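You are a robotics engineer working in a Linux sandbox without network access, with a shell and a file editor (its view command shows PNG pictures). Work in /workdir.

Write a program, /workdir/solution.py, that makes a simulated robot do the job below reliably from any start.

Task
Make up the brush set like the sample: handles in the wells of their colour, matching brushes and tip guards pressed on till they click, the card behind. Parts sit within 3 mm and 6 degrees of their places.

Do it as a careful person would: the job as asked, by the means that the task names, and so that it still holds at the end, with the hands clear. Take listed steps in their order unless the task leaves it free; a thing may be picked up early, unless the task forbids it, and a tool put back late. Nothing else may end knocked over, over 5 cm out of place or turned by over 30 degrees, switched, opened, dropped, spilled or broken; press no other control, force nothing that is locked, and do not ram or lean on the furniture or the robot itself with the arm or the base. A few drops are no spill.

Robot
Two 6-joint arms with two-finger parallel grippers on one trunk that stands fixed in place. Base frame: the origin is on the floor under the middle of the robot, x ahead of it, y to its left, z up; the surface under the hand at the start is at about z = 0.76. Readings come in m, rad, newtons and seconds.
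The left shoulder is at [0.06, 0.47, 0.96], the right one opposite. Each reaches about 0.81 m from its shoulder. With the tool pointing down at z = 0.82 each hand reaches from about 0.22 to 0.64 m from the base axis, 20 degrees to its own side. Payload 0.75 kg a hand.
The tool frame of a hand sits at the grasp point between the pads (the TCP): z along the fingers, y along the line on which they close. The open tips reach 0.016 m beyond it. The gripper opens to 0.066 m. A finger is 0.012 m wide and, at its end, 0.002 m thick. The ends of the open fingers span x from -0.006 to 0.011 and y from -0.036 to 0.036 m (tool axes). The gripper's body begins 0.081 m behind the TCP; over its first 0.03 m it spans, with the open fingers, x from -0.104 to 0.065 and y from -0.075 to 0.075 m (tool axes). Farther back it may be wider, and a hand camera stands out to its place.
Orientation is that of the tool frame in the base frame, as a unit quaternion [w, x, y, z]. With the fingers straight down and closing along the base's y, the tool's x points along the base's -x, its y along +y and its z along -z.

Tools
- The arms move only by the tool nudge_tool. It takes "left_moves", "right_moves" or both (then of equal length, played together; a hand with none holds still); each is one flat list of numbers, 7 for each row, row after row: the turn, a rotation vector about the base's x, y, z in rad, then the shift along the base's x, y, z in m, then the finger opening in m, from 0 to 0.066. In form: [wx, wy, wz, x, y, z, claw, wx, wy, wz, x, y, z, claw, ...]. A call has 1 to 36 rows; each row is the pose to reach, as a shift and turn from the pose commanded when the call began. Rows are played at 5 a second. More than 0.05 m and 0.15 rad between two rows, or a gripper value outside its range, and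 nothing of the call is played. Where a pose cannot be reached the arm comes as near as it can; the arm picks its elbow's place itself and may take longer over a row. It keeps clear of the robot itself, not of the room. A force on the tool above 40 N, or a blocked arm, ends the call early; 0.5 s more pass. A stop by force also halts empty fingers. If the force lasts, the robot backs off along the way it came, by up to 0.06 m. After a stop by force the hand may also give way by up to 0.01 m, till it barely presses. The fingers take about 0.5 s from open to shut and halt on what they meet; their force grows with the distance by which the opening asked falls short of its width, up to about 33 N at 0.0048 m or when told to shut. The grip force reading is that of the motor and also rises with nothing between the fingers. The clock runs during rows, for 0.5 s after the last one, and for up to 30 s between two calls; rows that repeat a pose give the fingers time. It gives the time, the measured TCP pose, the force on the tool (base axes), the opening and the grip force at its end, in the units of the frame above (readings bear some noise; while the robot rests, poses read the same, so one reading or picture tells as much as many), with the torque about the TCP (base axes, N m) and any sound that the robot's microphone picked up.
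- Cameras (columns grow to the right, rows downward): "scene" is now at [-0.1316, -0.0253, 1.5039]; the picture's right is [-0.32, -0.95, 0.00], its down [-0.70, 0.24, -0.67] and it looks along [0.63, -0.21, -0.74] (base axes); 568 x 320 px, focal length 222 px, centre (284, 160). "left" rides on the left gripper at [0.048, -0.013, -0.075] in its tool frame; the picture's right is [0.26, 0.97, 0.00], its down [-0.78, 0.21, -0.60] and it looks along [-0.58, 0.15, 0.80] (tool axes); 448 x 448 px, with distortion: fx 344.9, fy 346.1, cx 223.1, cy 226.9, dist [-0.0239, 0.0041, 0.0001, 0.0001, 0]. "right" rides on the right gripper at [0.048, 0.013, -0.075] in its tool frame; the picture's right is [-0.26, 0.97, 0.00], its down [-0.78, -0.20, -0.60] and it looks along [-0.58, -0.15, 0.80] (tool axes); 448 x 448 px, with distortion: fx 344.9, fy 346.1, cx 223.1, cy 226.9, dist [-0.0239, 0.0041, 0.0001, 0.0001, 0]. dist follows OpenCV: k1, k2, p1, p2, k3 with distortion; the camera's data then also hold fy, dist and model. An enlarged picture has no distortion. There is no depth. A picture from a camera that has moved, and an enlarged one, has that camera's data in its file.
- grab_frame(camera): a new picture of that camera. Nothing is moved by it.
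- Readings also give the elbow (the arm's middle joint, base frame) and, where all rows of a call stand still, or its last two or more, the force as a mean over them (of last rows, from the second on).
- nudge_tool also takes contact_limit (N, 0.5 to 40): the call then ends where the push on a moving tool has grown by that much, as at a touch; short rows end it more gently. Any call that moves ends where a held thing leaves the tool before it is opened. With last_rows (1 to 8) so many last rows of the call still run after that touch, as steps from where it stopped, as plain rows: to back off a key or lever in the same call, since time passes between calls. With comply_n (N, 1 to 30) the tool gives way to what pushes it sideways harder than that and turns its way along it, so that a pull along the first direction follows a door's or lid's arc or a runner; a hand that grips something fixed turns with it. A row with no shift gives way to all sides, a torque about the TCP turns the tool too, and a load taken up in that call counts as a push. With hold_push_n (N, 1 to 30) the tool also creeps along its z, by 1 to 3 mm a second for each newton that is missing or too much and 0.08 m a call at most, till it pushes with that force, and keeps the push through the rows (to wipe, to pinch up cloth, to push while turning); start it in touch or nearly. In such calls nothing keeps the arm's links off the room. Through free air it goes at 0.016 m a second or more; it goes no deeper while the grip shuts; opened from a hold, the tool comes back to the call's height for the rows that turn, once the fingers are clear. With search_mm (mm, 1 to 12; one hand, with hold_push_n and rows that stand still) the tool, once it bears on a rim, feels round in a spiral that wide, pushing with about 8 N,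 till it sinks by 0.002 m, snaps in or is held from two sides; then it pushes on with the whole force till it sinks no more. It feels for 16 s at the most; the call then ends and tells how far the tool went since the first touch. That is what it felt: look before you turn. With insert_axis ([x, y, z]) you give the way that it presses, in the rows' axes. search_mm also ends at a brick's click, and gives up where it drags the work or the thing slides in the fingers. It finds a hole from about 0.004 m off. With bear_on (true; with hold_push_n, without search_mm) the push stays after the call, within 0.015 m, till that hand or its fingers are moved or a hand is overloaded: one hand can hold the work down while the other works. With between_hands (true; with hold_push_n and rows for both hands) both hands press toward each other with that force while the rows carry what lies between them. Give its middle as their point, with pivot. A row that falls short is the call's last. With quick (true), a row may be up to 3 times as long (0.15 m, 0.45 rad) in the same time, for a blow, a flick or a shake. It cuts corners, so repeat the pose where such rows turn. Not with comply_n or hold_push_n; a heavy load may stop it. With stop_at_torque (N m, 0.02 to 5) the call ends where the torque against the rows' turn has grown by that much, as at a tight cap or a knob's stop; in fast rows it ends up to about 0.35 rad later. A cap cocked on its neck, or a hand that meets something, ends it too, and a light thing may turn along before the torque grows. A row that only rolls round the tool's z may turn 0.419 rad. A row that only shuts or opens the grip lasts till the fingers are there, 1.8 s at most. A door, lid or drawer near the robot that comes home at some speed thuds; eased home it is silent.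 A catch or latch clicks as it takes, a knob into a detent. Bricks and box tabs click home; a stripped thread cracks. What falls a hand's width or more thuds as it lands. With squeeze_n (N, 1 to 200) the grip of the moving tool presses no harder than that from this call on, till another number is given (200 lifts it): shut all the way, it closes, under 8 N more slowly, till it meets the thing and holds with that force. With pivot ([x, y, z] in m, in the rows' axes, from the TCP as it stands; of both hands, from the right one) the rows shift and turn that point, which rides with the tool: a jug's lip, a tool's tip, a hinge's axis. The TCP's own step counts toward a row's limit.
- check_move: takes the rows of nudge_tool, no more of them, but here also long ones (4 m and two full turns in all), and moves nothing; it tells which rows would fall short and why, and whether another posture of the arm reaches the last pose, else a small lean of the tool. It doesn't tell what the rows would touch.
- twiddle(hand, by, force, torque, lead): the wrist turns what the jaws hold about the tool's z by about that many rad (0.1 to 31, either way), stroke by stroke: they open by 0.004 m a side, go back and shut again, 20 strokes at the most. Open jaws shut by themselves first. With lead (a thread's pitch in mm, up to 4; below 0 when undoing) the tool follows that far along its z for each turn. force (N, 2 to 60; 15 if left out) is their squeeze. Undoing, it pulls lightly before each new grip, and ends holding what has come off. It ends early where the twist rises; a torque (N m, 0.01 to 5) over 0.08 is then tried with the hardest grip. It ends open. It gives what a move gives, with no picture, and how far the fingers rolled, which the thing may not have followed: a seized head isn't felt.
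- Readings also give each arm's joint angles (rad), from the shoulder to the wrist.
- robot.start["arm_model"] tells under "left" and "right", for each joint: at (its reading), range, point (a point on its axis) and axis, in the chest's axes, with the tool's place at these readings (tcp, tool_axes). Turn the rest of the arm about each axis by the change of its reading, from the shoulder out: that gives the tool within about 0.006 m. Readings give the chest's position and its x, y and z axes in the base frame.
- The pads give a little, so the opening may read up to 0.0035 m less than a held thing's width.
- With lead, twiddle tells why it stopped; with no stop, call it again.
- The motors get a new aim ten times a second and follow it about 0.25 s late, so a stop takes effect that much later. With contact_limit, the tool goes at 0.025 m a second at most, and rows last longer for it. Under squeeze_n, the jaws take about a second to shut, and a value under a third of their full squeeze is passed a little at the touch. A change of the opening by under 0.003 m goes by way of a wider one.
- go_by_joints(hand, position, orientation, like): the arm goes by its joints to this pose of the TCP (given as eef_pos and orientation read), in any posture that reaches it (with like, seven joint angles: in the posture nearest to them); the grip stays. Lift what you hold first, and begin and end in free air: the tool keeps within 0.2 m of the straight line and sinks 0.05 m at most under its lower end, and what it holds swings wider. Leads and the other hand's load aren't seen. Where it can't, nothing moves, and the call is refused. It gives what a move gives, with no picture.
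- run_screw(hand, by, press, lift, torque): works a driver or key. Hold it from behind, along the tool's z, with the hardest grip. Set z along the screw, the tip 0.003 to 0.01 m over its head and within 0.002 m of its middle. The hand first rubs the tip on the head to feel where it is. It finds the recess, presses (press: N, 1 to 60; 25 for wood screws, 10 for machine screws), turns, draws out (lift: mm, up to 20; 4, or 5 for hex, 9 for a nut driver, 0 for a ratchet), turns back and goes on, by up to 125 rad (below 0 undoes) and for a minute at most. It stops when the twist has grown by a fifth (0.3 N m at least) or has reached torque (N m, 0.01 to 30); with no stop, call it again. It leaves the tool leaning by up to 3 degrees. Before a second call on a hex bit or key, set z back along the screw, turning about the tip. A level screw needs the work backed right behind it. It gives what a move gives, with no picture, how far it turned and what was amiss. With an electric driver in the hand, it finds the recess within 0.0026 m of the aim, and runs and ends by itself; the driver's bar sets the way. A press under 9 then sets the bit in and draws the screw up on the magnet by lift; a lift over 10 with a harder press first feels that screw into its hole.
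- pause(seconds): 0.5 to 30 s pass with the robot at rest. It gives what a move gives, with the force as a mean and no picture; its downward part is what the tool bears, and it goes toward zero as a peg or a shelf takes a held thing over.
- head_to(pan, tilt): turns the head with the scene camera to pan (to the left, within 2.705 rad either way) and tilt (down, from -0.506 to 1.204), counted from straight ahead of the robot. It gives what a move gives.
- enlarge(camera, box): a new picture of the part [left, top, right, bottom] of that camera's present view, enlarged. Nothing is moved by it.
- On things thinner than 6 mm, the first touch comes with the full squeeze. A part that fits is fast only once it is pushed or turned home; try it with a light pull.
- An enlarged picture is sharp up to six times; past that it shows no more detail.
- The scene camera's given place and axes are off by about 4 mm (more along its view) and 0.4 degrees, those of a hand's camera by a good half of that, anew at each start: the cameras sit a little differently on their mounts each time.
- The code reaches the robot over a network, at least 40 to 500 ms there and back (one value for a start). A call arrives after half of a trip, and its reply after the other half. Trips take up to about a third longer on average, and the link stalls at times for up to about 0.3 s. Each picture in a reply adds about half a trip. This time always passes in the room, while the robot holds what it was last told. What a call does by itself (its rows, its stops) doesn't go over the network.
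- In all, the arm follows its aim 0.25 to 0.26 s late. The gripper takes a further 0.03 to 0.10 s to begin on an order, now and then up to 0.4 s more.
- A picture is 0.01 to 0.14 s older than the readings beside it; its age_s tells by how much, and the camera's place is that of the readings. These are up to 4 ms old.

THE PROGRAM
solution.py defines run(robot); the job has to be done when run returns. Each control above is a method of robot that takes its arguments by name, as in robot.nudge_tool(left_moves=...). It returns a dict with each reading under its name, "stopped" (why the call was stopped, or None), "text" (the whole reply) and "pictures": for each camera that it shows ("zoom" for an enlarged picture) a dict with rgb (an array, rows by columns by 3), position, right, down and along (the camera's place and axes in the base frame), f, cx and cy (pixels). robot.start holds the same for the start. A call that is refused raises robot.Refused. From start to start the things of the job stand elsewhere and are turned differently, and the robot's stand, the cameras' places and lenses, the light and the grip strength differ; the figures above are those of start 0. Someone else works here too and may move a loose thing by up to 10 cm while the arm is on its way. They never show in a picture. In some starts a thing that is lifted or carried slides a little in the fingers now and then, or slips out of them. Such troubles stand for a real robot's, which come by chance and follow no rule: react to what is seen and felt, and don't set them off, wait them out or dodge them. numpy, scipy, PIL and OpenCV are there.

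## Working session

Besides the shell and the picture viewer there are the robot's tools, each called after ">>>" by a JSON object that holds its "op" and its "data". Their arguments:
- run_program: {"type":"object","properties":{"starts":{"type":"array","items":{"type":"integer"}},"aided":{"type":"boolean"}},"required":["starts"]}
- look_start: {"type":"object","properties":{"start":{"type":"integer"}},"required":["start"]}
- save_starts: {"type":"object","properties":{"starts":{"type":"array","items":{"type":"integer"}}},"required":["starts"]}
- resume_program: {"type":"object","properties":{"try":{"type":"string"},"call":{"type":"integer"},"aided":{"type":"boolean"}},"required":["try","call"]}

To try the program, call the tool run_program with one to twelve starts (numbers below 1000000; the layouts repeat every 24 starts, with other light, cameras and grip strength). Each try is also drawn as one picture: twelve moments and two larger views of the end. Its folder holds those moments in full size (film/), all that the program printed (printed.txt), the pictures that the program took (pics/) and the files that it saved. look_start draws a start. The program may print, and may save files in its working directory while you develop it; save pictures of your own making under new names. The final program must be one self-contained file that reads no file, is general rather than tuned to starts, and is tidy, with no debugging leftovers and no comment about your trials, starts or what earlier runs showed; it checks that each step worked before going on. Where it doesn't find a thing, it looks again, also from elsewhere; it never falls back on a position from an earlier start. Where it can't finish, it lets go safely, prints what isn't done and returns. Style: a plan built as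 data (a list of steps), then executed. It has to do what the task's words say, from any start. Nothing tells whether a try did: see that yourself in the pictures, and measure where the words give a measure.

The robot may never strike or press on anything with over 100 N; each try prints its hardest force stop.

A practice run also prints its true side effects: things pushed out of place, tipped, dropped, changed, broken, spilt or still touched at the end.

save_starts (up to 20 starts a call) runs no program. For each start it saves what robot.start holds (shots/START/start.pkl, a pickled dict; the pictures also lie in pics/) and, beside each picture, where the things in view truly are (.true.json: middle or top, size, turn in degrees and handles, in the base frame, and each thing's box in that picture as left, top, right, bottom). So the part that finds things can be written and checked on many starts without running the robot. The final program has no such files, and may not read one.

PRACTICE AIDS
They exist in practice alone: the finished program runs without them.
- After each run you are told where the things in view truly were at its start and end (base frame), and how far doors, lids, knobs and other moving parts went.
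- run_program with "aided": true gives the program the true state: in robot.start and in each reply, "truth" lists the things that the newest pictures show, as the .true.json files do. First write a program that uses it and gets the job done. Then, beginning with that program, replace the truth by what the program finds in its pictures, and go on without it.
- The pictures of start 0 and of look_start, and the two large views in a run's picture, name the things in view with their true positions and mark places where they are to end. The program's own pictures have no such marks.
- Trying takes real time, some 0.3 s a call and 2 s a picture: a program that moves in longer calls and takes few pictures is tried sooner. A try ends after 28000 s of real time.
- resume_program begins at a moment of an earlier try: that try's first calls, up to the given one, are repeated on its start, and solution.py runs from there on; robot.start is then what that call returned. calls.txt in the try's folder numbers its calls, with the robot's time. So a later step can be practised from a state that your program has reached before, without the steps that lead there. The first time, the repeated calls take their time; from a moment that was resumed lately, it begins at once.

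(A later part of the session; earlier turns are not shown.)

```bash
cd /workdir; cat src/d_stand.py src/e_parts.py src/f_room.py
```

```text
# ---------------------------------------------------------------- the stand

TABLE, BOARD = 0.76, 0.769
STAND_TOP = TABLE + 0.036
WELLS = {colour: np.array([(i - 1.5) * 0.048, 0.0, 0.0]) for i, colour in enumerate(COLOURS)}
WELL_DEPTH, SLOT_DEPTH = 0.028, 0.021
SLOT_Y, LEDGE = 0.032, 0.007          # the slot lies in a ledge below the top, against the step
RING_OUTER, RING_INNER = 0.0175, 0.0107

# The outline of a fingertip as its hand's camera sees it: in the tool frame, with y from the pad.
FINGERTIP = np.array([(-5.6, 0.9, 2), (-1.05, -0.25, 16), (8.7, -0.25, 16), (8.7, 2.1, 16), (11.6, 8.05, 2)]) * MM
BETWEEN_TIPS = np.array([4, 0, 16]) * MM


def ring_borders(empty=COLOURS):
    """The borders of the rings round the wells; only an empty well shows the inner one."""
    rims = [(colour, circle(RING_OUTER * 1.002, WELLS[colour])[::-1]) for colour in COLOURS]
    rims += [(colour, circle(RING_INNER * 1.002, WELLS[colour])) for colour in empty]
    return lambda *_: [(colour, rim, np.roll(rim, -1, 0)) for colour, rim in rims]


def ring_centres(pic, colour):
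    """Middles of the closed rings of a colour, taken to lie at the height of the stand. Gloss may pale them."""
    vivid, out = vividness(cv2.GaussianBlur(pic.values, (0, 0), 0.6), colour), []
    for least in (1, 0.6, 0.35):
        contours, tree = cv2.findContours(np.uint8(vivid > least), cv2.RETR_CCOMP, cv2.CHAIN_APPROX_NONE)
        for i, contour in enumerate(contours):
            if tree[0, i, 3] >= 0 and len(contour) >= 8:
                rim = pic.at_height(contour[:, 0], STAND_TOP)
                centre = rim.mean(0)
                radii = np.linalg.norm(rim - centre, axis=1)
                if (0.008 < radii.mean() < 0.015 and radii.std() < 0.25 * radii.mean()
                        and all(norm(centre - known) > 0.01 for known in out)):
                    out.append(centre)
    return out


def find_empty_stand(pic):
    """Pose of the stand from its open rings, with the picture's information, or None."""
    rings = [(colour, centre) for colour in COLOURS for centre in ring_centres(pic, colour)]
    best = []
    for i, (first, a) in enumerate(rings):
        for second, b in rings[i + 1:]:
            gap = WELLS[second][0] - WELLS[first][0]
            if gap > 0 and 0.8 < norm(b - a) / gap < 1.25:
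                row = [(colour, c) for colour, c in rings
                       if norm(a + (b - a) * (WELLS[colour][0] - WELLS[first][0]) / gap - c) < 0.008]
                best = max(best, row, key=len)
    if len(best) < 2:
        return None
    local, seen = np.array([WELLS[colour] for colour, _ in best]), np.array([c for _, c in best])
    along = seen[-1] - seen[0]
    pose = level(0, 0, 0, np.arctan2(along[1], along[0]))
    pose[:3, 3] = (seen - carry(pose, local)).mean(0)
    pixels, loose = pic.project(seen), np.repeat([0.03, 4 * DEG], 3)
    pose = twisted(pose, least_squares(
        lambda x: np.r_[(pic.project(carry(twisted(pose, x), local)) - pixels).ravel(), x / loose],
        np.zeros(6), x_scale=loose).x)
    pose, information, share = fit_edges(pic, pose, np.diag(loose ** 2), ring_borders())
    return (pose, information) if share > 0.4 else None


def find_fingertips(arm, pic):
    """Where the middle between the open fingertips lies in the frame of the hand's camera, or None."""
    paths = []
    for side in (1, -1):
        corners = ((FINGERTIP + (0, FULL_OPEN / 2, 0)) * (1, side, 1))[::side]
        paths += [np.linspace(a + 0.08 * (b - a), b - 0.08 * (b - a), 12)
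                  for a, b in zip(corners, corners[1:]) if norm(b - a) > 5 * MM]
    outline = [(None, np.vstack([path[:-1] for path in paths]), np.vstack([path[1:] for path in paths]))]
    pic, spread = copy.copy(pic), spread_of(2.5 * MM, 0.05 * DEG)
    pic.pose, pic.covered = arm.given_mount, np.zeros_like(pic.covered)
    pose = snap_to_edges(pic, [np.eye(4)], spread, lambda *_: outline)
    pose, _, share = fit_edges(pic, pose, spread, lambda *_: outline, 1.5 * MM)
    return carry(inverse(pic.pose) @ pose, BETWEEN_TIPS) if share > 0.53 else None


def calibrate(arms, sightings, tips):
    """Joint offsets, camera mount errors and the stand's pose from sightings of the stand.

    A sighting is (camera, joint readings, the camera's given pose, the stand's pose in the
    camera's frame, the whitening matrix of that pose's twist); tips lists for each hand
    where its camera has seen the fingertips.
    Returns the errors by camera, the stand's pose and the worst misfit.
    """
    hand_spread = np.r_[np.array([2, 1, 1, 3, 3, 4]) * DEG, [2.5 * MM] * 3, [0.25 * DEG] * 3]
    spread = np.r_[hand_spread, hand_spread, 4 * MM, 4 * MM, 8 * MM, [0.4 * DEG] * 3]
    first = sightings[0][2] @ sightings[0][3]

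    def stand_of(x):
        return level(first[0, 3] + x[30], first[1, 3] + x[31], STAND_TOP, yaw_of(first) + x[32])

    def errors_of(x):
        return {"left": x[:12], "right": x[12:24], "scene": x[24:30]}

    def misfits(x):
        out = []
        for camera, joints, given, seen, whiten in sightings:
            own = errors_of(x)[camera]
            eye = given @ twisted(np.eye(4), own[-6:])
            if camera != "scene":
                eye = arms[camera].correction(joints, own[:6]) @ eye
            out.append(whiten @ twist_to(seen, inverse(eye) @ stand_of(x)))
        return np.array(out)

    def tip_misfits(x):
        return [(carry(arms[side].given_mount @ twisted(np.eye(4), errors_of(x)[side][6:]), np.median(seen, 0))
                 - BETWEEN_TIPS) / (0.35 * MM) for side, seen in tips.items() if seen]

    x = least_squares(lambda x: np.r_[misfits(x).ravel(), np.ravel(tip_misfits(x)), x[:30] / spread],
                      np.zeros(33), x_scale=0.01, method="lm").x
    return errors_of(x), stand_of(x), float(np.linalg.norm(misfits(x), axis=1).max())


def sighting(camera, joints, pic, pose, information):
    to_camera = np.kron(np.eye(2), pic.pose[:3, :3].T)
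    spread = np.linalg.inv(information + np.eye(6)) + spread_of(0.4 * MM, 0.15 * DEG)
    whiten = np.linalg.cholesky(np.linalg.inv(to_camera @ spread @ to_camera.T)).T
    return camera, joints, pic.given, inverse(pic.pose) @ pose, whiten


# ---------------------------------------------------------------- the parts

# Coloured pieces of each kind as outlines of (height, radius), in mm from the lower end.
OUTLINES = {
    "handle": [[(0, 8.2), (1.8, 10.04), (79, 10.04), (80, 9)]],
    "brush": [[(14, 6.97), (30, 6.97), (32, 5)], [(0, 2.4), (1.5, 3.88), (14, 3.88)]],
    "guard": [[(0, 5.3), (0.8, 6.06), (12.8, 6.06), (16, 2.8)]],
}
STEM = OUTLINES["handle"] + [[(80, 6.97), (96, 6.97), (98, 5)]]          # a handle with its brush on
BRISTLE_RADIUS = {"red": 7, "yellow": 10.5, "green": 14.5, "blue": 18}
PAD_MIDDLE = 2.5 * MM


class Part:
    """A handle, brush or guard: round about its z, with the origin at its lower end."""

    def __init__(self, kind, colour, outlines=None):
        self.kind, self.colour, self.name = kind, colour, f"{colour} {kind}"
        self.pose = self.spread = None
        self.fitted = False
        self.sunk = 0.0          # how much of its lower end a socket hides
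        self.doubtful = False    # whether it needs a close look before it is taken
        self.troubles = 0
        self.not_at = []         # places where a close look did not find it
        self.outlines = [np.array(outline) * MM for outline in outlines or OUTLINES[kind]]
        self.radius = self.outlines[0][:, 1].max()
        self.drums = [(o[0, 0], o[-1, 0], o[:, 1].max()) for o in self.outlines]
        if kind == "brush":
            self.drums += [(0.032, 0.134, 1.5 * MM), (0.06, 0.127, BRISTLE_RADIUS[colour] * MM)]

    def middle(self, pose):
        return carry(pose, UP * sum(self.drums[0][:2]) / 2)

    def solids(self, pose):
        return [(pose @ level(0, 0, (low + high) / 2), (0, 0, (high - low) / 2), radius)
                for low, high, radius in self.drums]

    def spheres(self):
        return np.array([(0, 0, z, radius) for low, high, radius in self.drums
                         for z in np.linspace(low + radius / 2, high - radius / 2,
                                              int((high - low) / 0.012) + 2)])

    def bodies(self, pose):
        """What of the part stands out of its socket, as sets of points."""
        return [carry(pose, np.vstack([circle(radius + MM, (0, 0, z), 12) for z in (max(low, self.sunk), high)]))
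                for low, high, radius in self.drums if high > self.sunk]

    def in_front(self, pose, eye, target):
        """Its bodies that may hide a point from an eye."""
        return [body for body in self.bodies(pose) if norm(body.mean(0) - eye) < norm(target - eye) + 0.005]

    def surround(self, pose, margin):
        """Points around the coloured pieces, to frame a picture."""
        return np.vstack([carry(pose, circle(r + margin, (0, 0, z + dz), 8))
                          for outline in self.outlines for z, r in outline for dz in (-margin, margin)])

    def hulls(self, pic, pose, above):
        """For each coloured piece, the points of its border in a picture, going clockwise."""
        out = []
        for outline in self.outlines:
            if outline[-1, 0] > above:
                points = np.vstack([circle(r, (0, 0, max(z, above))) for z, r in outline])
                pixels = pic.project(carry(pose, points)).astype(np.float32)
                order = cv2.convexHull(pixels, returnPoints=False)[:, 0]
                out.append((points[order], pixels[order]))
        return out

    def borders(self, above):
        def borders(pic, pose):
            hulls, out = self.hulls(pic, pose, above), []
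            for points, pixels in hulls:
                lengths = np.linalg.norm(np.roll(pixels, -1, 0) - pixels, axis=1)
                done = np.r_[0, np.cumsum(lengths)]
                marks = np.linspace(0, done[-1], int(np.clip(done[-1] / 3, 24, 160)))
                path = np.array([np.interp(marks, done, np.r_[c, c[0]]) for c in points.T]).T
                keep = path[:-1, 2] > (above + 0.5 * MM if above else -1)
                for other in (other for _, other in hulls if other is not pixels):
                    keep &= [cv2.pointPolygonTest(other, (float(u), float(v)), True) < -2
                             for u, v in pic.project(carry(pose, path[:-1]))]
                out.append((self.colour, path[:-1][keep], path[1:][keep]))
            return out
        return borders


class Card:
    """The card: x along its lower edge from the middle, z up, and its print toward -y."""

    kind, colour, name, radius = "card", None, "card", 1.5 * MM
    LOW, HIGH, BAND = (-0.085, -0.0015, 0), (0.085, 0.0015, 0.115), 0.0815

    def __init__(self):
        self.pose = self.spread = None
        self.fitted, self.sunk, self.troubles = False, 0.014, 0

    def corners(self, above=0.0):
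        return np.array([(x, y, z) for x in (self.LOW[0], self.HIGH[0]) for y in (self.LOW[1], self.HIGH[1])
                         for z in (above, self.HIGH[2])])

    def solids(self, pose):
        return [box(pose, self.LOW, self.HIGH)]

    def spheres(self):
        """They reach below its lower edge, as it may slide down in the fingers."""
        return np.array([(x, 0, z, 3 * MM) for x in np.linspace(-0.083, 0.083, 13)
                         for z in np.linspace(-0.02, 0.113, 8)])

    def in_front(self, pose, eye, target):
        between = np.prod(carry(inverse(pose), [eye, target])[:, 1]) < 0
        return [carry(pose, self.corners(self.sunk))] if between else []

    def surround(self, pose, margin):
        return carry(pose, self.corners() + np.sign(self.corners() - (0, 0, 0.05)) * margin)

    def borders(self, sides):
        """Its outline in a picture, or just its top, and the lower edge of its band."""
        def borders(pic, pose):
            corners = self.corners(self.sunk)
            order = cv2.convexHull(pic.project(carry(pose, corners)).astype(np.float32), returnPoints=False)[:, 0]
            lines = [(a, b) for a, b in zip(corners[order], corners[np.roll(order, -1)])
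                     if norm(b - a) > 0.01 and (max if sides else min)(a[2], b[2]) > self.BAND]
            face = np.copysign(self.HIGH[1], carry(inverse(pose), pic.pose[:3, 3])[1])
            lines.append([np.array([x, face, self.BAND]) for x in (self.LOW[0], self.HIGH[0])])
            paths = [np.linspace(a, b, int(norm(b - a) / 0.003)) for a, b in lines]
            return [(None, np.vstack([p[:-1] for p in paths]), np.vstack([p[1:] for p in paths]))]
        return borders


# ---------------------------------------------------------------- keeping clear

def hand_spheres(opening):
    """Spheres (x, y, z, radius) that fill the hand and the wrist, in the tool frame."""
    out = []
    for z in np.linspace(14.5, -72, 13):
        radius = min(1 + (16 - z) / 6, 12)
        half = min(5.5 + (16 - z) * 0.355, 29.5 if z > -60 else 20) - radius
        out += [(PAD_MIDDLE / MM + across * half, side * (opening / MM / 2 + radius), z, radius)
                for across in (-1, 0, 1) for side in (-1, 1)]
    out += [(x, y, -91, 13) for x in (-9, 9) for y in range(-65, 66, 13)]
    out += [(54, y, -87, 14) for y in (-12, 12)] + [(32, 0, -90, 12), (-45, 0, -128, 18)]
    out += [(x, y, z, 20) for x, z in ((-92, -114), (-73, -124)) for y in (-8, 8)]
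    out += [(-12, 0, -120, 30), (0, 0, -160, 36), (0, 0, -200, 38)]
    return np.array(out) * MM


def finger_bodies(tool, width):
    """Corners of what a hand's camera sees of the two fingers."""
    corners = np.array([(x, width / MM / 2 + y, z) for z, xs, ys in
                        ((16, (-3, 8), (0, 2)), (-52, (-28, 31), (3, 24))) for x in xs for y in ys]) * MM
    return [carry(tool, corners * (1, side, 1)) for side in (-1, 1)]


def hand_bodies(tool):
    """Corners of the parts of a hand behind its fingers."""
    boxes = (((-20, 20), (-78, 78), (-104, -78)), ((-112, -30), (-28, 28), (-146, -94)),
             ((20, 68), (-26, 26), (-102, -73)), ((-40, 36), (-38, 38), (-240, -100)))
    return [carry(tool, np.array([(x, y, z) for x in xs for y in ys for z in zs]) * MM) for xs, ys, zs in boxes]


def box(pose, low, high):
    low, high = np.array(low, float), np.array(high, float)
    return pose @ level(*(low + high) / 2), (high - low) / 2, 0.0


def rod(start, end, radius):
    axes = turn(turn_between(UP, end - start))
    return frame(axes, (start + end) / 2), (0, 0, norm(end - start) / 2), radius


def gaps(solids, centres, radii):
    """For each set of spheres, the least distance to solids (pose, half sizes, rounding)."""
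    least = np.full(len(centres), 1.0)
    for pose, half, rounding in solids:
        beyond = np.abs((centres - pose[:3, 3]) @ pose[:3, :3]) - half
        level_gap = np.hypot(np.maximum(beyond[..., 0], 0), np.maximum(beyond[..., 1], 0)) - rounding
        gap = np.hypot(np.maximum(level_gap, 0), np.maximum(beyond[..., 2], 0))
        inside = np.minimum(np.maximum(beyond[..., 2], beyond[..., :2].max(-1) - rounding), 0)
        least = np.minimum(least, (gap + inside - radii).min(-1))
    return least


def clearance(arm, postures, solids, opening, load=None):
    """The gap between the solids and an arm, with the spheres that it carries, in each posture."""
    elbow, wrist, tool = arm.chain(np.atleast_2d(postures))
    spheres = hand_spheres(opening) if load is None else np.vstack([hand_spheres(opening), load])
    centres = spheres[:, :3] @ tool[:, :3, :3].transpose(0, 2, 1) + tool[:, None, :3, 3]
    forearm = wrist[:, None] + (elbow - wrist)[:, None] * np.linspace(0.15, 0.9, 6)[:, None]
    return gaps(solids, np.concatenate([centres, forearm], 1), np.r_[spheres[:, 3], [0.036] * 6])


def strain(arm, q):
    """How awkward a posture is: stretched, folded, near a joint's end or with a straight wrist."""
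    reach = arm.chain(q)[1] - arm.shoulder
    read = q - arm.offsets
    to_end = np.minimum(read - arm.limits[:, 0], arm.limits[:, 1] - read).min()
    return (max(0, (norm(reach) - 0.55) / 0.03) ** 2 + max(0, (0.17 - norm(reach[:2])) / 0.04) ** 2
            + max(0, (0.6 - abs(q[4])) / 0.25) ** 2 + max(0, (0.25 - to_end) / 0.15) ** 2
            + 0.1 * q[3] ** 2 + 0.05 * q[5] ** 2)


def stances(arm, tools, solids, opening, back, rise):
    """Rates tool poses at which to take or leave a thing.

    The hand has to get there from back along its fingers and from straight above. Returns
    (cost, index of the pose, posture) for those that will do, the best first.
    """
    found = []
    for index, tool in enumerate(tools):
        for q in arm.postures(tool):
            way = [q] + [arm.posture_near(shifted(tool, by * share), q)
                         for by in (-tool[:3, 2] * back, UP * rise) for share in (0.5, 1)]
            if all(p is not None and np.abs(p - q).max() < 1.0 and abs(p[4]) > 0.25 for p in way):
                found.append((index, way))
    if not found:
        return []
    ways = np.vstack([way for _, way in found])
    flat = [pose[2, 3] + half[2] < STAND_TOP + MM and pose[2, 2] > 0.9 for pose, half, _ in solids]
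    below, beside = (clearance(arm, ways, [s for s, f in zip(solids, flat) if f == wanted], opening)
                     .reshape(-1, 5).min(1) for wanted in (True, False))
    out = [(max(strain(arm, q) for q in way) + max(0, (0.022 - gap) / 0.008) ** 2, index, way[0])
           for (index, way), low, gap in zip(found, below, beside) if low > 0 and gap > 3 * MM]
    return sorted(out, key=lambda stance: stance[0])


def route(arm, start, goal, solids, opening, load, margin):
    """Postures that lead from start to goal clear of the solids, if possible by twice the margin."""
    ends = arm.forward(np.array([start, goal]))[:, :3, 3]
    at_ends = clearance(arm, [start, goal], solids, opening, load) - 1.5 * MM
    berths = {}

    def berth(a, b):
        """The least gap on the way between two postures, but for what the two ends make unavoidable."""
        key = frozenset((a.tobytes(), b.tobytes()))
        if key not in berths:
            way, least = np.linspace(a, b, int(np.abs(b - a).max() / 0.025) + 2), 1.0
            away = np.linalg.norm(arm.forward(way)[:, None, :3, 3] - ends, axis=-1)
            unavoidable = (at_ends + 0.2 * np.maximum(away - 0.01, 0)).min(1)
            for k in (2, 0, 4, 1, 3):
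                if k < len(way) and least >= margin:
                    gap = clearance(arm, way[k::5], solids, opening, load)
                    least = gap[gap < unavoidable[k::5]].min(initial=least)
            berths[key] = least
        return berths[key]

    def clear(*way, by=margin):
        return all(berth(a, b) >= by for a, b in zip(way, way[1:]))

    def escapes(q):
        tool, out = arm.forward(q), [[q]]
        inward = unit((arm.shoulder - tool[:3, 3]) * [1, 1, 0])
        for way in (UP, unit(UP - tool[:3, 2]), unit(2 * UP + inward), unit(2 * UP - inward)):
            chain = [q]
            for length in (0.03, 0.06, 0.1, 0.15, 0.21, 0.28):
                following = arm.posture_near(shifted(tool, way * length), chain[-1])
                if following is None:
                    break
                chain = chain + [following]
                out.append(chain)
        return out

    def length(way):
        return (np.abs(np.diff(way, axis=0)) * [3, 3, 3, 1, 1, 1]).max(1).sum()

    outs, ins = ([way for way in escapes(q) if clear(*way)] for q in (start, goal))
    ways = [out + into[::-1] for out in outs for into in ins]
    high = np.array([(start[0] + goal[0]) / 2, -0.3, 1.6, 0, 0.9, 0])
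    ways += [out + [high] + into[::-1] for out in outs[::2] for into in ins[::2]]
    ways.sort(key=length)
    for by, choice in ((2 * margin, ways[:200]), (margin, ways)):
        for way in choice:
            if clear(*way, by=by):
                return way[1:]
    dice = np.random.default_rng(0)
    for grown, other in [(outs, ins), (ins, outs)] * 150:
        way = grown[dice.integers(len(grown))]
        q = way[-1] + (high - way[-1]) * dice.uniform(0, 0.3) + dice.normal(0, (0.15, 0.12, 0.12, 0.4, 0.4, 0.4))
        if arm.allows(q) and strain(arm, np.r_[q[:4], 1, 0]) < 4 and clear(way[-1], q):
            grown.append(way + [q])
            for rest in sorted(other, key=lambda rest: length([q, rest[-1]]))[:2]:
                if clear(q, rest[-1]):
                    whole = grown[-1] + rest[::-1]
                    return (whole if grown is outs else whole[::-1])[1:]
    return None
```

```bash
cd /workdir; cat src/g_cell.py src/h_find.py
```

```text
# ---------------------------------------------------------------- seeing and moving

PARK = np.array([-0.55, -0.55, 1.85, 0.0, 1.55, 0.0])
SIGHT_LINE = unit([-0.37, 0.0, 0.93])      # in the tool frame, a way that the camera sees freely

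# Looks at the stand for calibration: choices of heading and of tilt, and the distance.
VIEWS = (((0, 15, -15), (5, 15, 25), 0.3), ((-45, -35, -25, -15), (25, 15, 35), 0.28),
         ((50, 35, 20, 10), (25, 15, 35), 0.28), ((10, -10, 25), (45, 35), 0.27),
         ((0, 20, -20), (30, 40), 0.35), ((30, -30), (30, 45), 0.35))
VIEWS_NEEDED = 4


def cost_of(option):
    return option[0]


def reach(arm, pose, near):
    q = arm.posture_near(pose, near)
    if q is None:
        raise Setback(f"out of the {arm.side} arm's reach")
    return q


def near_finger(arm, eye):
    return min(finger_bodies(arm.pose, arm.width), key=lambda body: norm(body.mean(0) - eye))


def upright_spread(across, height, lean):
    return np.diag(np.array([across, across, height, lean, lean, lean]) ** 2)


def axis_onto(tool, held, goal):
    """The tool pose that puts a held round thing on a goal pose, turning it no more than needed."""
    axes = turn(turn_between((tool @ held)[:3, 2], goal[:3, 2])) @ tool[:3, :3]
    return frame(axes, goal[:3, 3] - axes @ held[:3, 3])


Seen = namedtuple("Seen", "pose spread share")


class Cell:
    """What is known of the work place, and the means to look and to move in it."""

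    def __init__(self, robot):
        self.link = Link(robot)
        self.arms = {side: Arm(self.link, side) for side in ("right", "left")}
        self.parts = {(kind, colour): Part(kind, colour) for kind in OUTLINES for colour in COLOURS}
        self.card = self.parts["card", None] = Card()
        self.stand = None
        self.sockets = []
        self.clutter = None          # how far ahead the bench's other things begin
        self.calibrated = False
        self.at_work = None          # the part that is being worked on
        self.scene_error = np.zeros(6)
        self.scene_pose = None

    def note(self, *what):
        pass

    def state(self, arm, label):
        pass

    def drawn(self, pic, pose, borders, label):
        pass

    # -- pictures

    def eye(self, camera):
        """A camera's present view without its pixels, to tell where things would show."""
        pose = self.scene_pose if camera == "scene" else self.arms[camera].pose @ self.arms[camera].mount
        return Picture(self.link.start["pictures"][camera], pose)

    def picture(self, camera, around=None, most=4.0):
        """A new picture, enlarged around the given points if there are any."""
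        if around is None:
            data = self.link.call("grab_frame", camera=camera)["pictures"][camera]
        else:
            eye = self.eye(camera)
            pixels = np.clip(eye.project(around), 0, eye.size)
            size = eye.size * np.clip((np.ptp(pixels, axis=0) / eye.size).max(), 1 / most, 1)
            corner = np.clip((pixels.min(0) + pixels.max(0) - size) / 2, 0, eye.size - size)
            area = [int(v) for v in np.r_[corner, corner + size]]
            data = self.link.call("enlarge", camera=camera, box=area)["pictures"]["zoom"]
        if camera == "scene":
            self.scene_pose = given_pose(data) @ twisted(np.eye(4), self.scene_error)
            return Picture(data, self.scene_pose)
        arm = self.arms[camera]
        pic = Picture(data, arm.correction(arm.read_joints, arm.offsets) @ given_pose(data)
                      @ twisted(np.eye(4), arm.mount_error))
        return pic.behind(finger_bodies(arm.pose, arm.width))

    def pose_of(self, part):
        return next((a.pose @ a.held[1] for a in self.arms.values() if a.held and a.held[0] is part),
                    part.pose)

    def screened(self, pic, target, seen=()):
        """The picture with the sockets and the parts, but for those to be seen, marked where they hide a point."""
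        eye = pic.pose[:3, 3]
        bodies = [body for part in self.parts.values() if part not in seen and part.pose is not None
                  for body in part.in_front(self.pose_of(part), eye, target)]
        for pose, (_, _, height), radius in self.sockets:
            place = pose[:2, 3]
            if norm(place - target[:2]) > radius and norm(place - eye[:2]) < norm((target - eye)[:2]):
                bodies.append(carry(pose, np.vstack([circle(radius + MM, UP * z, 12) for z in (0, height + MM)])))
        return pic.behind(bodies)

    def fit(self, pic, part, pose, spread, above=0.0, hiding=()):
        """Fits a part to a picture; returns None if it does not show there."""
        own = [other for other in self.parts.values() if other.colour == part.colour
               and (other.fitted or other.kind == part.kind)]
        pic = self.screened(pic, carry(pose, UP * part.outlines[0][-1, 0]), own)
        lined = line_up(pic, pose, spread, part.colour, part.hulls(pic, pose, above), hiding)
        pic = pic.behind([carry(lined @ inverse(pose), body) for body in hiding])
        pose, information, share = fit_edges(pic, lined, spread, part.borders(above))
        self.drawn(pic, pose, part.borders(above), f"{part.name} {share:.2f}")
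        return Seen(pose, np.linalg.inv(np.linalg.inv(spread) + information), share) if share > 0.4 else None

    def sight(self, arm, part, doubt, pic=None):
        """Measures a part that is not in the hand; doubt adds to what is unsure about it."""
        pic = pic or self.picture(arm.side, part.surround(part.pose, 0.02), 2.5)
        found = self.fit(pic, part, part.pose, part.spread + doubt, part.sunk)
        if not found:
            raise Setback(f"the {part.name} is not where it was")
        self.note("sight", part.name, found.pose[:3, 3], twist_to(part.pose, found.pose) / UNITS, found.share)
        part.pose, part.spread = found.pose, found.spread
        return found.share

    def holder(self):
        return next((arm for arm in self.arms.values() if arm.held), None)

    def check_grip(self, arm, part):
        if not arm.grips or arm.width > 2 * part.radius + 2.5 * MM:
            raise Setback(f"the {part.name} is not in the hand as it should be")

    def sight_held(self, arm, pic=None):
        """Measures how a part sits between the fingers."""
        part, held = arm.held
        self.check_grip(arm, part)
        pose = arm.pose @ held
        pic = pic or self.picture(arm.side, part.surround(pose, 0.015), 2.5)
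        pivot, best = arm.pose @ level(PAD_MIDDLE, 0, 0.008), None
        for slack, swings in ((1, [0]), (4, [0, -12, 12]), (4, [-25, 25, -40, 40])):
            loose = np.array([0.5 * slack, 1, 0.5 * slack, 1, 2 * slack, 1]) * UNITS
            fits = []
            for swing in swings:
                swung = pivot @ frame(about(1, swing * DEG)) @ inverse(pivot) @ pose
                lever = np.eye(6)
                lever[:3, 3:] = -np.cross(np.eye(3), (swung - pivot)[:3, 3])
                lever = lever @ np.kron(np.eye(2), pivot[:3, :3])
                slide = np.r_[swung[:3, 2], 0, 0, 0] * 2 * slack * MM
                spread = lever @ np.diag(loose ** 2) @ lever.T + np.outer(slide, slide)
                fits.append(self.fit(pic, part, swung, spread))
            best = max(filter(None, fits + [best]), key=lambda seen: seen.share + 0.15 * (seen is best), default=None)
            if best and best.share > 0.6:
                break
        if not best:
            raise Setback(f"cannot see how the {part.name} sits in the hand")
        arm.held = part, inverse(arm.pose) @ best.pose
        self.note("held", part.name, twist_to(held, arm.held[1]) / UNITS, arm.width, best.share)

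    def fit_stand(self, pic):
        """The stand's pose as a picture shows it."""
        rings = ring_borders([colour for colour in COLOURS if not self.parts["handle", colour].fitted])
        pic = self.screened(pic, self.stand[:3, 3] - UP * 0.1)
        pose, _, share = fit_edges(pic, self.stand, upright_spread(3 * MM, MM, 0.4 * DEG), rings, 5 * MM)
        self.drawn(pic, pose, rings, f"stand {share:.2f}")
        self.note("stand", twist_to(self.stand, pose) / UNITS, share)
        if share < 0.35:
            raise Setback("the stand is not where it was")
        return pose

    def fit_set(self, pic, pose):
        """The stand's pose, more roughly, by its rings and by the handles in them."""
        filled = [colour for colour in COLOURS if self.parts["handle", colour].fitted]
        rings = ring_borders([colour for colour in COLOURS if colour not in filled])
        stems = [(self.stem(colour), level(*WELLS[colour] - UP * WELL_DEPTH)) for colour in filled]

        def borders(pic, pose):
            return rings(pic, pose) + [(colour, carry(seat, a), carry(seat, b)) for stem, seat in stems for
                                       colour, a, b in stem.borders(WELL_DEPTH + 6 * MM)(pic, pose @ seat)]

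        found, _, share = fit_edges(pic, pose, upright_spread(3 * MM, 1.5 * MM, 0.7 * DEG), borders, 6 * MM)
        self.drawn(pic, found, borders, f"set {share:.2f}")
        self.note("set", twist_to(pose, found) / UNITS, share)
        if share < 0.25:
            raise Setback("the stand is not where it was")
        return found

    def stem(self, colour):
        """What shows in one colour of a handle and of the brush on it."""
        return Part("handle", colour, STEM[:1 + self.parts["brush", colour].fitted])

    def move_stand(self, pose):
        for part in self.parts.values():
            if part.fitted:
                part.pose = pose @ inverse(self.stand) @ part.pose
        self.stand = pose

    # -- moving

    def other(self, arm):
        return next(a for a in self.arms.values() if a is not arm)

    def things(self, without=()):
        """The solids of the stand, the sockets and the parts that are not in a hand."""
        out = list(self.sockets)
        if self.stand is not None:
            out.append(box(self.stand, (-0.1, -0.022, -0.036), (0.1, 0.044, 0)))
        held = [arm.held[0] for arm in self.arms.values() if arm.held]
        for part in self.parts.values():
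            if part.pose is not None and part not in held and part not in without:
                out += part.solids(part.pose)
        return out

    def solids(self, arm, without=(), floor=BOARD, other_at=None):
        """What an arm has to keep clear of, with the other arm as it is or in a given posture."""
        other = self.other(arm)
        elbow, wrist, tool = other.chain(other.joints if other_at is None else other_at)
        out = [box(np.eye(4), (-1, -2, 0), (2, 2, floor)),
               box(np.eye(4), (-0.4, -0.58, 0), (0.2, 0.58, 0.83)),
               (level(*arm.shoulder[:2], 0.9), (0, 0, 0.1), 0.08),
               rod(elbow, wrist, 0.06), rod(wrist, tool[:3, 3], 0.1)]
        if self.clutter is not None:
            out.append(box(np.eye(4), (self.clutter, -2, 0), (2, 2, 1.0)))
        return out + self.things(without)

    def load(self, arm):
        """Spheres that fill what an arm holds, in its tool frame."""
        spheres = arm.held[0].spheres() if arm.held else np.zeros((0, 4))
        return np.c_[carry(arm.held[1], spheres[:, :3]), spheres[:, 3]] if arm.held else spheres

    def way_to(self, arm, goal, opening, margin):
        return route(arm, arm.target, goal, self.solids(arm), max(opening, arm.width), self.load(arm), margin)

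    def travel(self, arm, goal, opening=None, margin=0.018):
        """Takes an arm to a posture by a way that is clear."""
        if not arm.synced:
            arm.jump(arm.joints)
        arm.trim, arm.push = np.zeros((2, 6))
        opening = arm.opening if opening is None else opening
        way = self.way_to(arm, goal, opening, margin)
        if way is None:
            raise Setback(f"no clear way for the {arm.side} arm")
        arm.opening = opening
        arm.follow(way, 0.7 if arm.held else 1.0)

    def park(self, arm):
        if norm(arm.target - PARK) > 0.2:
            self.travel(arm, PARK)

    def viewpoints(self, arm, target, distance, headings, tilts, other_at=None):
        """Rated postures, the best first, in which the hand's camera sees a point from that far."""
        outward = np.arctan2(*(target - arm.shoulder)[1::-1])
        tools = []
        for heading in headings:
            for tilt in tilts:
                axes = tool_axes(outward + heading * DEG, tilt * DEG)
                tools.append(frame(axes, target - axes @ (SIGHT_LINE * distance + arm.mount[:3, 3])))
        solids = self.solids(arm, other_at=other_at)
        return [(cost, q) for cost, _, q in stances(arm, tools, solids, FULL_OPEN, 0.02, 0.02)]

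    # -- calibration

    def calibrate_arms(self):
        """Looks at the stand from several sides, to learn where hands and cameras truly are."""
        pic = self.picture("scene", carry(self.stand, circle(0.11, (0, 0, 0), 8)), 6)
        found = find_empty_stand(pic)
        sightings = [sighting("scene", None, pic, *found)] if found else []
        tips = {side: [] for side in self.arms}
        for side, arm in self.arms.items():
            wanted = len(sightings) + VIEWS_NEEDED
            for headings, tilts, distance in VIEWS:
                views = self.viewpoints(arm, self.stand[:3, 3], distance + (side == "left") * 0.04,
                                        np.multiply(headings, arm.sign), tilts)
                if views and len(sightings) < wanted:
                    self.travel(arm, views[0][1], FULL_OPEN, 0.035)
                    pic = self.picture(side)
                    found, tip = find_empty_stand(pic), find_fingertips(arm, pic)
                    if tip is not None:
                        tips[side].append(tip)
                    if found:
                        self.drawn(pic, found[0], ring_borders(), "stand")
                        sightings.append(sighting(side, arm.read_joints, pic, *found))
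                        self.learn(sightings, tips)
            self.park(arm)
            self.note("tips", side, *[t / MM for t in tips[side]])
            if len(sightings) < wanted - 1:
                raise Setback(f"the {side} hand cannot see the stand")
        self.calibrated, self.sockets = True, []

    def learn(self, sightings, tips):
        errors, stand, misfit = calibrate(self.arms, sightings, tips)
        self.note("view", sightings[-1][0], misfit, errors["right"][:6] / DEG, errors["left"][:6] / DEG)
        if misfit > 7:
            raise Setback("the stand has moved between two looks")
        self.stand, self.scene_error = stand, errors["scene"]
        for side, arm in self.arms.items():
            arm.target = arm.target + errors[side][:6] - arm.offsets
            arm.offsets, arm.mount_error = errors[side][:6], errors[side][6:]


# ---------------------------------------------------------------- finding things

BENCH_LOW, BENCH_HIGH = np.array([0.22, -0.7]), np.array([0.58, 0.4])      # where the hands can work
SOCKET = {"handle": (0.013, 0.015), "brush": (0.015, 0.01), "card": (0.014, None)}      # depth, outer radius


def on_bench(point, margin=0.0):
    return bool(np.all((point[:2] > BENCH_LOW - margin) & (point[:2] < BENCH_HIGH + margin)))


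def upright(pose):
    return pose[2, 2] > 0.9


def grid(low, high, step, z):
    xs, ys = (np.arange(a, b, step) for a, b in zip(low, high))
    return np.stack(np.meshgrid(xs, ys, [z], indexing="ij"), -1)[:, :, 0]


def colour_share(pic, colour, points):
    """The share of some points, along the last axis but one, that show a colour."""
    pixels = pic.project(points)
    return (pic.at(pic.mask(colour), pixels) & np.all((pixels >= 0) & (pixels < pic.size), -1)).mean(-1)


def find_stand(pic, filled):
    """The pose at which rings, and handles in the filled wells, show best; with a score up to 4."""
    step, votes = 3 * MM, {}
    shown = pic.at_height([(0, 0), pic.size * (0, 1), pic.size * (1, 0), pic.size], STAND_TOP)[:, :2]
    places = grid(np.maximum(shown.min(0), BENCH_LOW) - 0.075, np.minimum(shown.max(0), BENCH_HIGH - 0.02) + 0.075,
                  step, STAND_TOP)
    for colour in COLOURS:
        marks = circle(0.014, (0, 0, 0), 12)
        if colour in filled:
            marks = np.vstack([marks, np.linspace(UP * 0.005, UP * 0.05, 12)])
        vote = colour_share(pic, colour, places[:, :, None] + marks)
        vote -= colour_share(pic, colour, places[:, :, None] + circle(0.023, (0, 0, 0), 12))
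        votes[colour] = cv2.GaussianBlur(vote, (0, 0), 0.7)
    edge, best = int(0.075 / step), (0.0, None)
    for yaw in np.arange(0, 360, 2) * DEG:
        total = sum(np.roll(votes[colour], -np.round(about(2, yaw) @ WELLS[colour] / step)[:2].astype(int), (0, 1))
                    for colour in COLOURS)[edge:-edge, edge:-edge]
        if total.max() > best[0]:
            best = total.max(), level(*places[edge:-edge, edge:-edge].reshape(-1, 3)[total.argmax()], yaw)
    return best


class Patch:
    """A patch of one colour in a picture."""

    def __init__(self, pic, outline):
        self.pic, margin = pic, int(np.ptp(outline, axis=0).max())
        self.corner = np.maximum(outline.min(0) - margin, 0)
        far = outline.max(0) + margin
        self.free = pic.covered[self.corner[1]:far[1], self.corner[0]:far[0]] == 0
        self.shape = cv2.fillPoly(np.zeros(self.free.shape, np.uint8), [outline - self.corner], 1)
        self.middle = np.argwhere(self.shape).mean(0)[::-1] + self.corner

    def match(self, pose, silhouette):
        """Slides a pose, on the level, till its silhouette lies on the patch. Gives the overlap and the pose."""
        centre = np.vstack([points for points, _ in silhouette(pose)]).mean(0)
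        aim = self.middle
        for _ in range(2):
            there = carry(pose, centre)
            pose = shifted(pose, self.pic.at_height(aim, there[2]) - there)
            drawn = np.zeros_like(self.shape)
            for _, pixels in silhouette(pose):
                cv2.fillConvexPoly(drawn, np.int32((pixels - self.corner) * 16), 1, shift=4)
            drawn *= self.free
            if not drawn.any():
                return 0.0, pose
            aim = aim + self.middle - np.argwhere(drawn).mean(0)[::-1] - self.corner
        return (drawn & self.shape).sum() / (drawn | self.shape).sum(), pose


def patches(pic, colour, least, most):
    """The patches of a colour on the bench whose area lies between two sizes in square mm."""
    mask = cv2.morphologyEx(np.uint8(pic.mask(colour) & (pic.covered == 0)), cv2.MORPH_CLOSE, np.ones((3, 3)))
    for contour in cv2.findContours(mask, cv2.RETR_EXTERNAL, cv2.CHAIN_APPROX_NONE)[0]:
        outline = contour[:, 0]
        place = pic.at_height(outline.mean(0), BOARD + (0.1 if colour is None else 0.02))
        if (least < cv2.contourArea(contour) / (pic.scale(place) * MM) ** 2 < most and on_bench(place, 0.03)
                and outline.min() > 0 and np.all(outline.max(0) < pic.size - 1)):
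            yield Patch(pic, outline)


def bristly(pic, part, pose):
    """How much of the place where a brush has its bristles is grey and rough, from 0 to 1."""
    radius = 0.5 * BRISTLE_RADIUS[part.colour] * MM
    points = carry(pose, np.vstack([circle(radius, (0, 0, z), 6) for z in np.linspace(0.063, 0.124, 12)]))
    steps = np.stack(np.meshgrid(*[np.arange(-2, 3)] * 2), -1).reshape(-1, 2)
    rgb = pic.sample(pic.project(points)[:, None] + steps * max(1, MM * pic.scale(points[0])))
    light, mean = rgb.mean(-1), rgb.mean(1)
    rough = light.std(1) / (light.mean(1) + 10) > 0.035
    return float((rough & (np.ptp(mean, axis=1) < 0.25 * mean.max(1))).mean())


def groove(pic, pose):
    """How dark the line is that a handle has near its top."""
    facing = np.arctan2(*carry(inverse(pose), pic.pose[:3, 3])[1::-1]) + np.linspace(-0.7, 0.7, 15)
    points = [[(0.01 * np.cos(a), 0.01 * np.sin(a), z) for a in facing] for z in np.linspace(0.056, 0.064, 41)]
    light = pic.sample(pic.project(carry(pose, points))).mean((1, 2))
    return float(1 - light.min() / np.median(light))


def lying(part, yaw):
    """A part that lies on the board with its top toward yaw; bristles prop a brush up."""
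    pitch = (BRISTLE_RADIUS[part.colour] - 4) / 2 * DEG if part.kind == "brush" else 0.0
    return frame(about(2, yaw) @ about(1, np.pi / 2 - pitch), (0, 0, BOARD + part.radius - 0.015 * pitch))


def explain(patch, part):
    """The way that a part would best rest to show as a patch: (score, pose, what a socket hides)."""
    def rated(pose, sunk, bonus):
        overlap, pose = patch.match(pose, lambda at: part.hulls(patch.pic, at, sunk))
        if part.kind == "brush":
            overlap += min(bristly(patch.pic, part, pose), 0.8) - 0.7
        return overlap + bonus - (not on_bench(pose[:3, 3])), pose, sunk

    depths = {"handle": (SOCKET["handle"][0], 0.0), "brush": (SOCKET["brush"][0],), "guard": (0.0,)}[part.kind]
    found = [rated(level(0, 0, BOARD), sunk, 0.06) for sunk in depths]
    best = 0.0
    for turns in (np.arange(0, 360, 15), (-5, 0, 5), (-2, 0, 2)):
        best, down = max(((yaw, rated(lying(part, yaw), 0.0, 0.0)) for yaw in best + np.array(turns) * DEG),
                         key=lambda tried: tried[1][0])
    return max(found + [down], key=lambda way: way[0])


def seen_spread(pic, part, pose):
    """How unsure a pose is that comes from a patch: it may rest on the table as well as on a board."""
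    ray = unit(pose[:3, 3] - pic.pose[:3, 3])
    spread = spread_of(2 * MM, (0.7 if upright(pose) else 7) * DEG)
    spread[:3, :3] += np.outer(ray, ray) * (7 * MM) ** 2
    lever = np.eye(6)
    lever[:3, 3:] = np.cross(np.eye(3), pose[:3, 2] * part.drums[0][1] / 2)
    return lever @ spread @ lever.T


def looks_printed(pic, pose):
    """Whether a card's place shows light letters on a dark band, and a light sheet below that."""
    def light(low, high):
        points = [[(x, 0, z) for x in np.linspace(-0.07, 0.07, 60)] for z in np.linspace(low, high, 10)]
        return pic.sample(pic.project(carry(pose, points))).mean(-1)

    band = light(0.088, 0.109)
    dark = np.percentile(band, 25)
    return 0.2 < (band > 1.6 * dark).mean() < 0.65 and np.median(light(0.055, 0.075)) > 1.7 * dark


def has_handles(pic, pose):
    """Whether handles stand in front of a card as they do in a finished set, such as the sample."""
    shifts = grid((-0.012,) * 2, (0.013,) * 2, 3 * MM, 0)[:, :, None]
    marks = np.linspace(UP * 0.04, UP * 0.07, 6) + (0, -SLOT_Y, 0) + shifts
    return sum(colour_share(pic, colour, carry(pose, marks + WELLS[colour])) for colour in COLOURS).max() > 3


def find_cards(pic, card):
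    """The poses of the cards that stand on a board by themselves."""
    band = card.corners(card.BAND)

    def silhouette(pose):
        pixels = pic.project(carry(pose, band)).astype(np.float32)
        return [(band, cv2.convexHull(pixels)[:, 0])]

    for patch in patches(pic, None, 1200, 8000):
        facing = np.arctan2(*pic.rays(patch.middle)[1::-1]) - np.pi / 2
        overlap, pose = max((patch.match(level(0, 0, BOARD, facing + yaw * DEG), silhouette)
                             for yaw in range(-70, 71, 2)), key=lambda tried: tried[0])
        if overlap > 0.56 and on_bench(pose[:3, 3]) and looks_printed(pic, pose) and not has_handles(pic, pose):
            yield pose


def bare_spots(pic, low, high):
    """Places within an area round which a picture shows nothing but a plain surface."""
    places = grid(low - 0.022, high + 0.022, 2 * MM, BOARD)
    pixels = pic.project(places)
    view = cv2.GaussianBlur(np.log(pic.sample(pixels) + 12), (0, 0), 1.0)
    slope = np.sqrt(sum((cv2.Sobel(view, cv2.CV_32F, *order) / 8) ** 2 for order in ((1, 0), (0, 1))).sum(-1))
    light = view.mean(-1)
    odd = (slope > 0.05) | (light < np.percentile(light, 70) - 0.45) | ~pic.shows(pixels)
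    room = cv2.distanceTransform(np.pad(np.uint8(~odd), 1), cv2.DIST_L2, 5)[1:-1, 1:-1] * 2 * MM
    return places[room > 0.02], room[room > 0.02]
```

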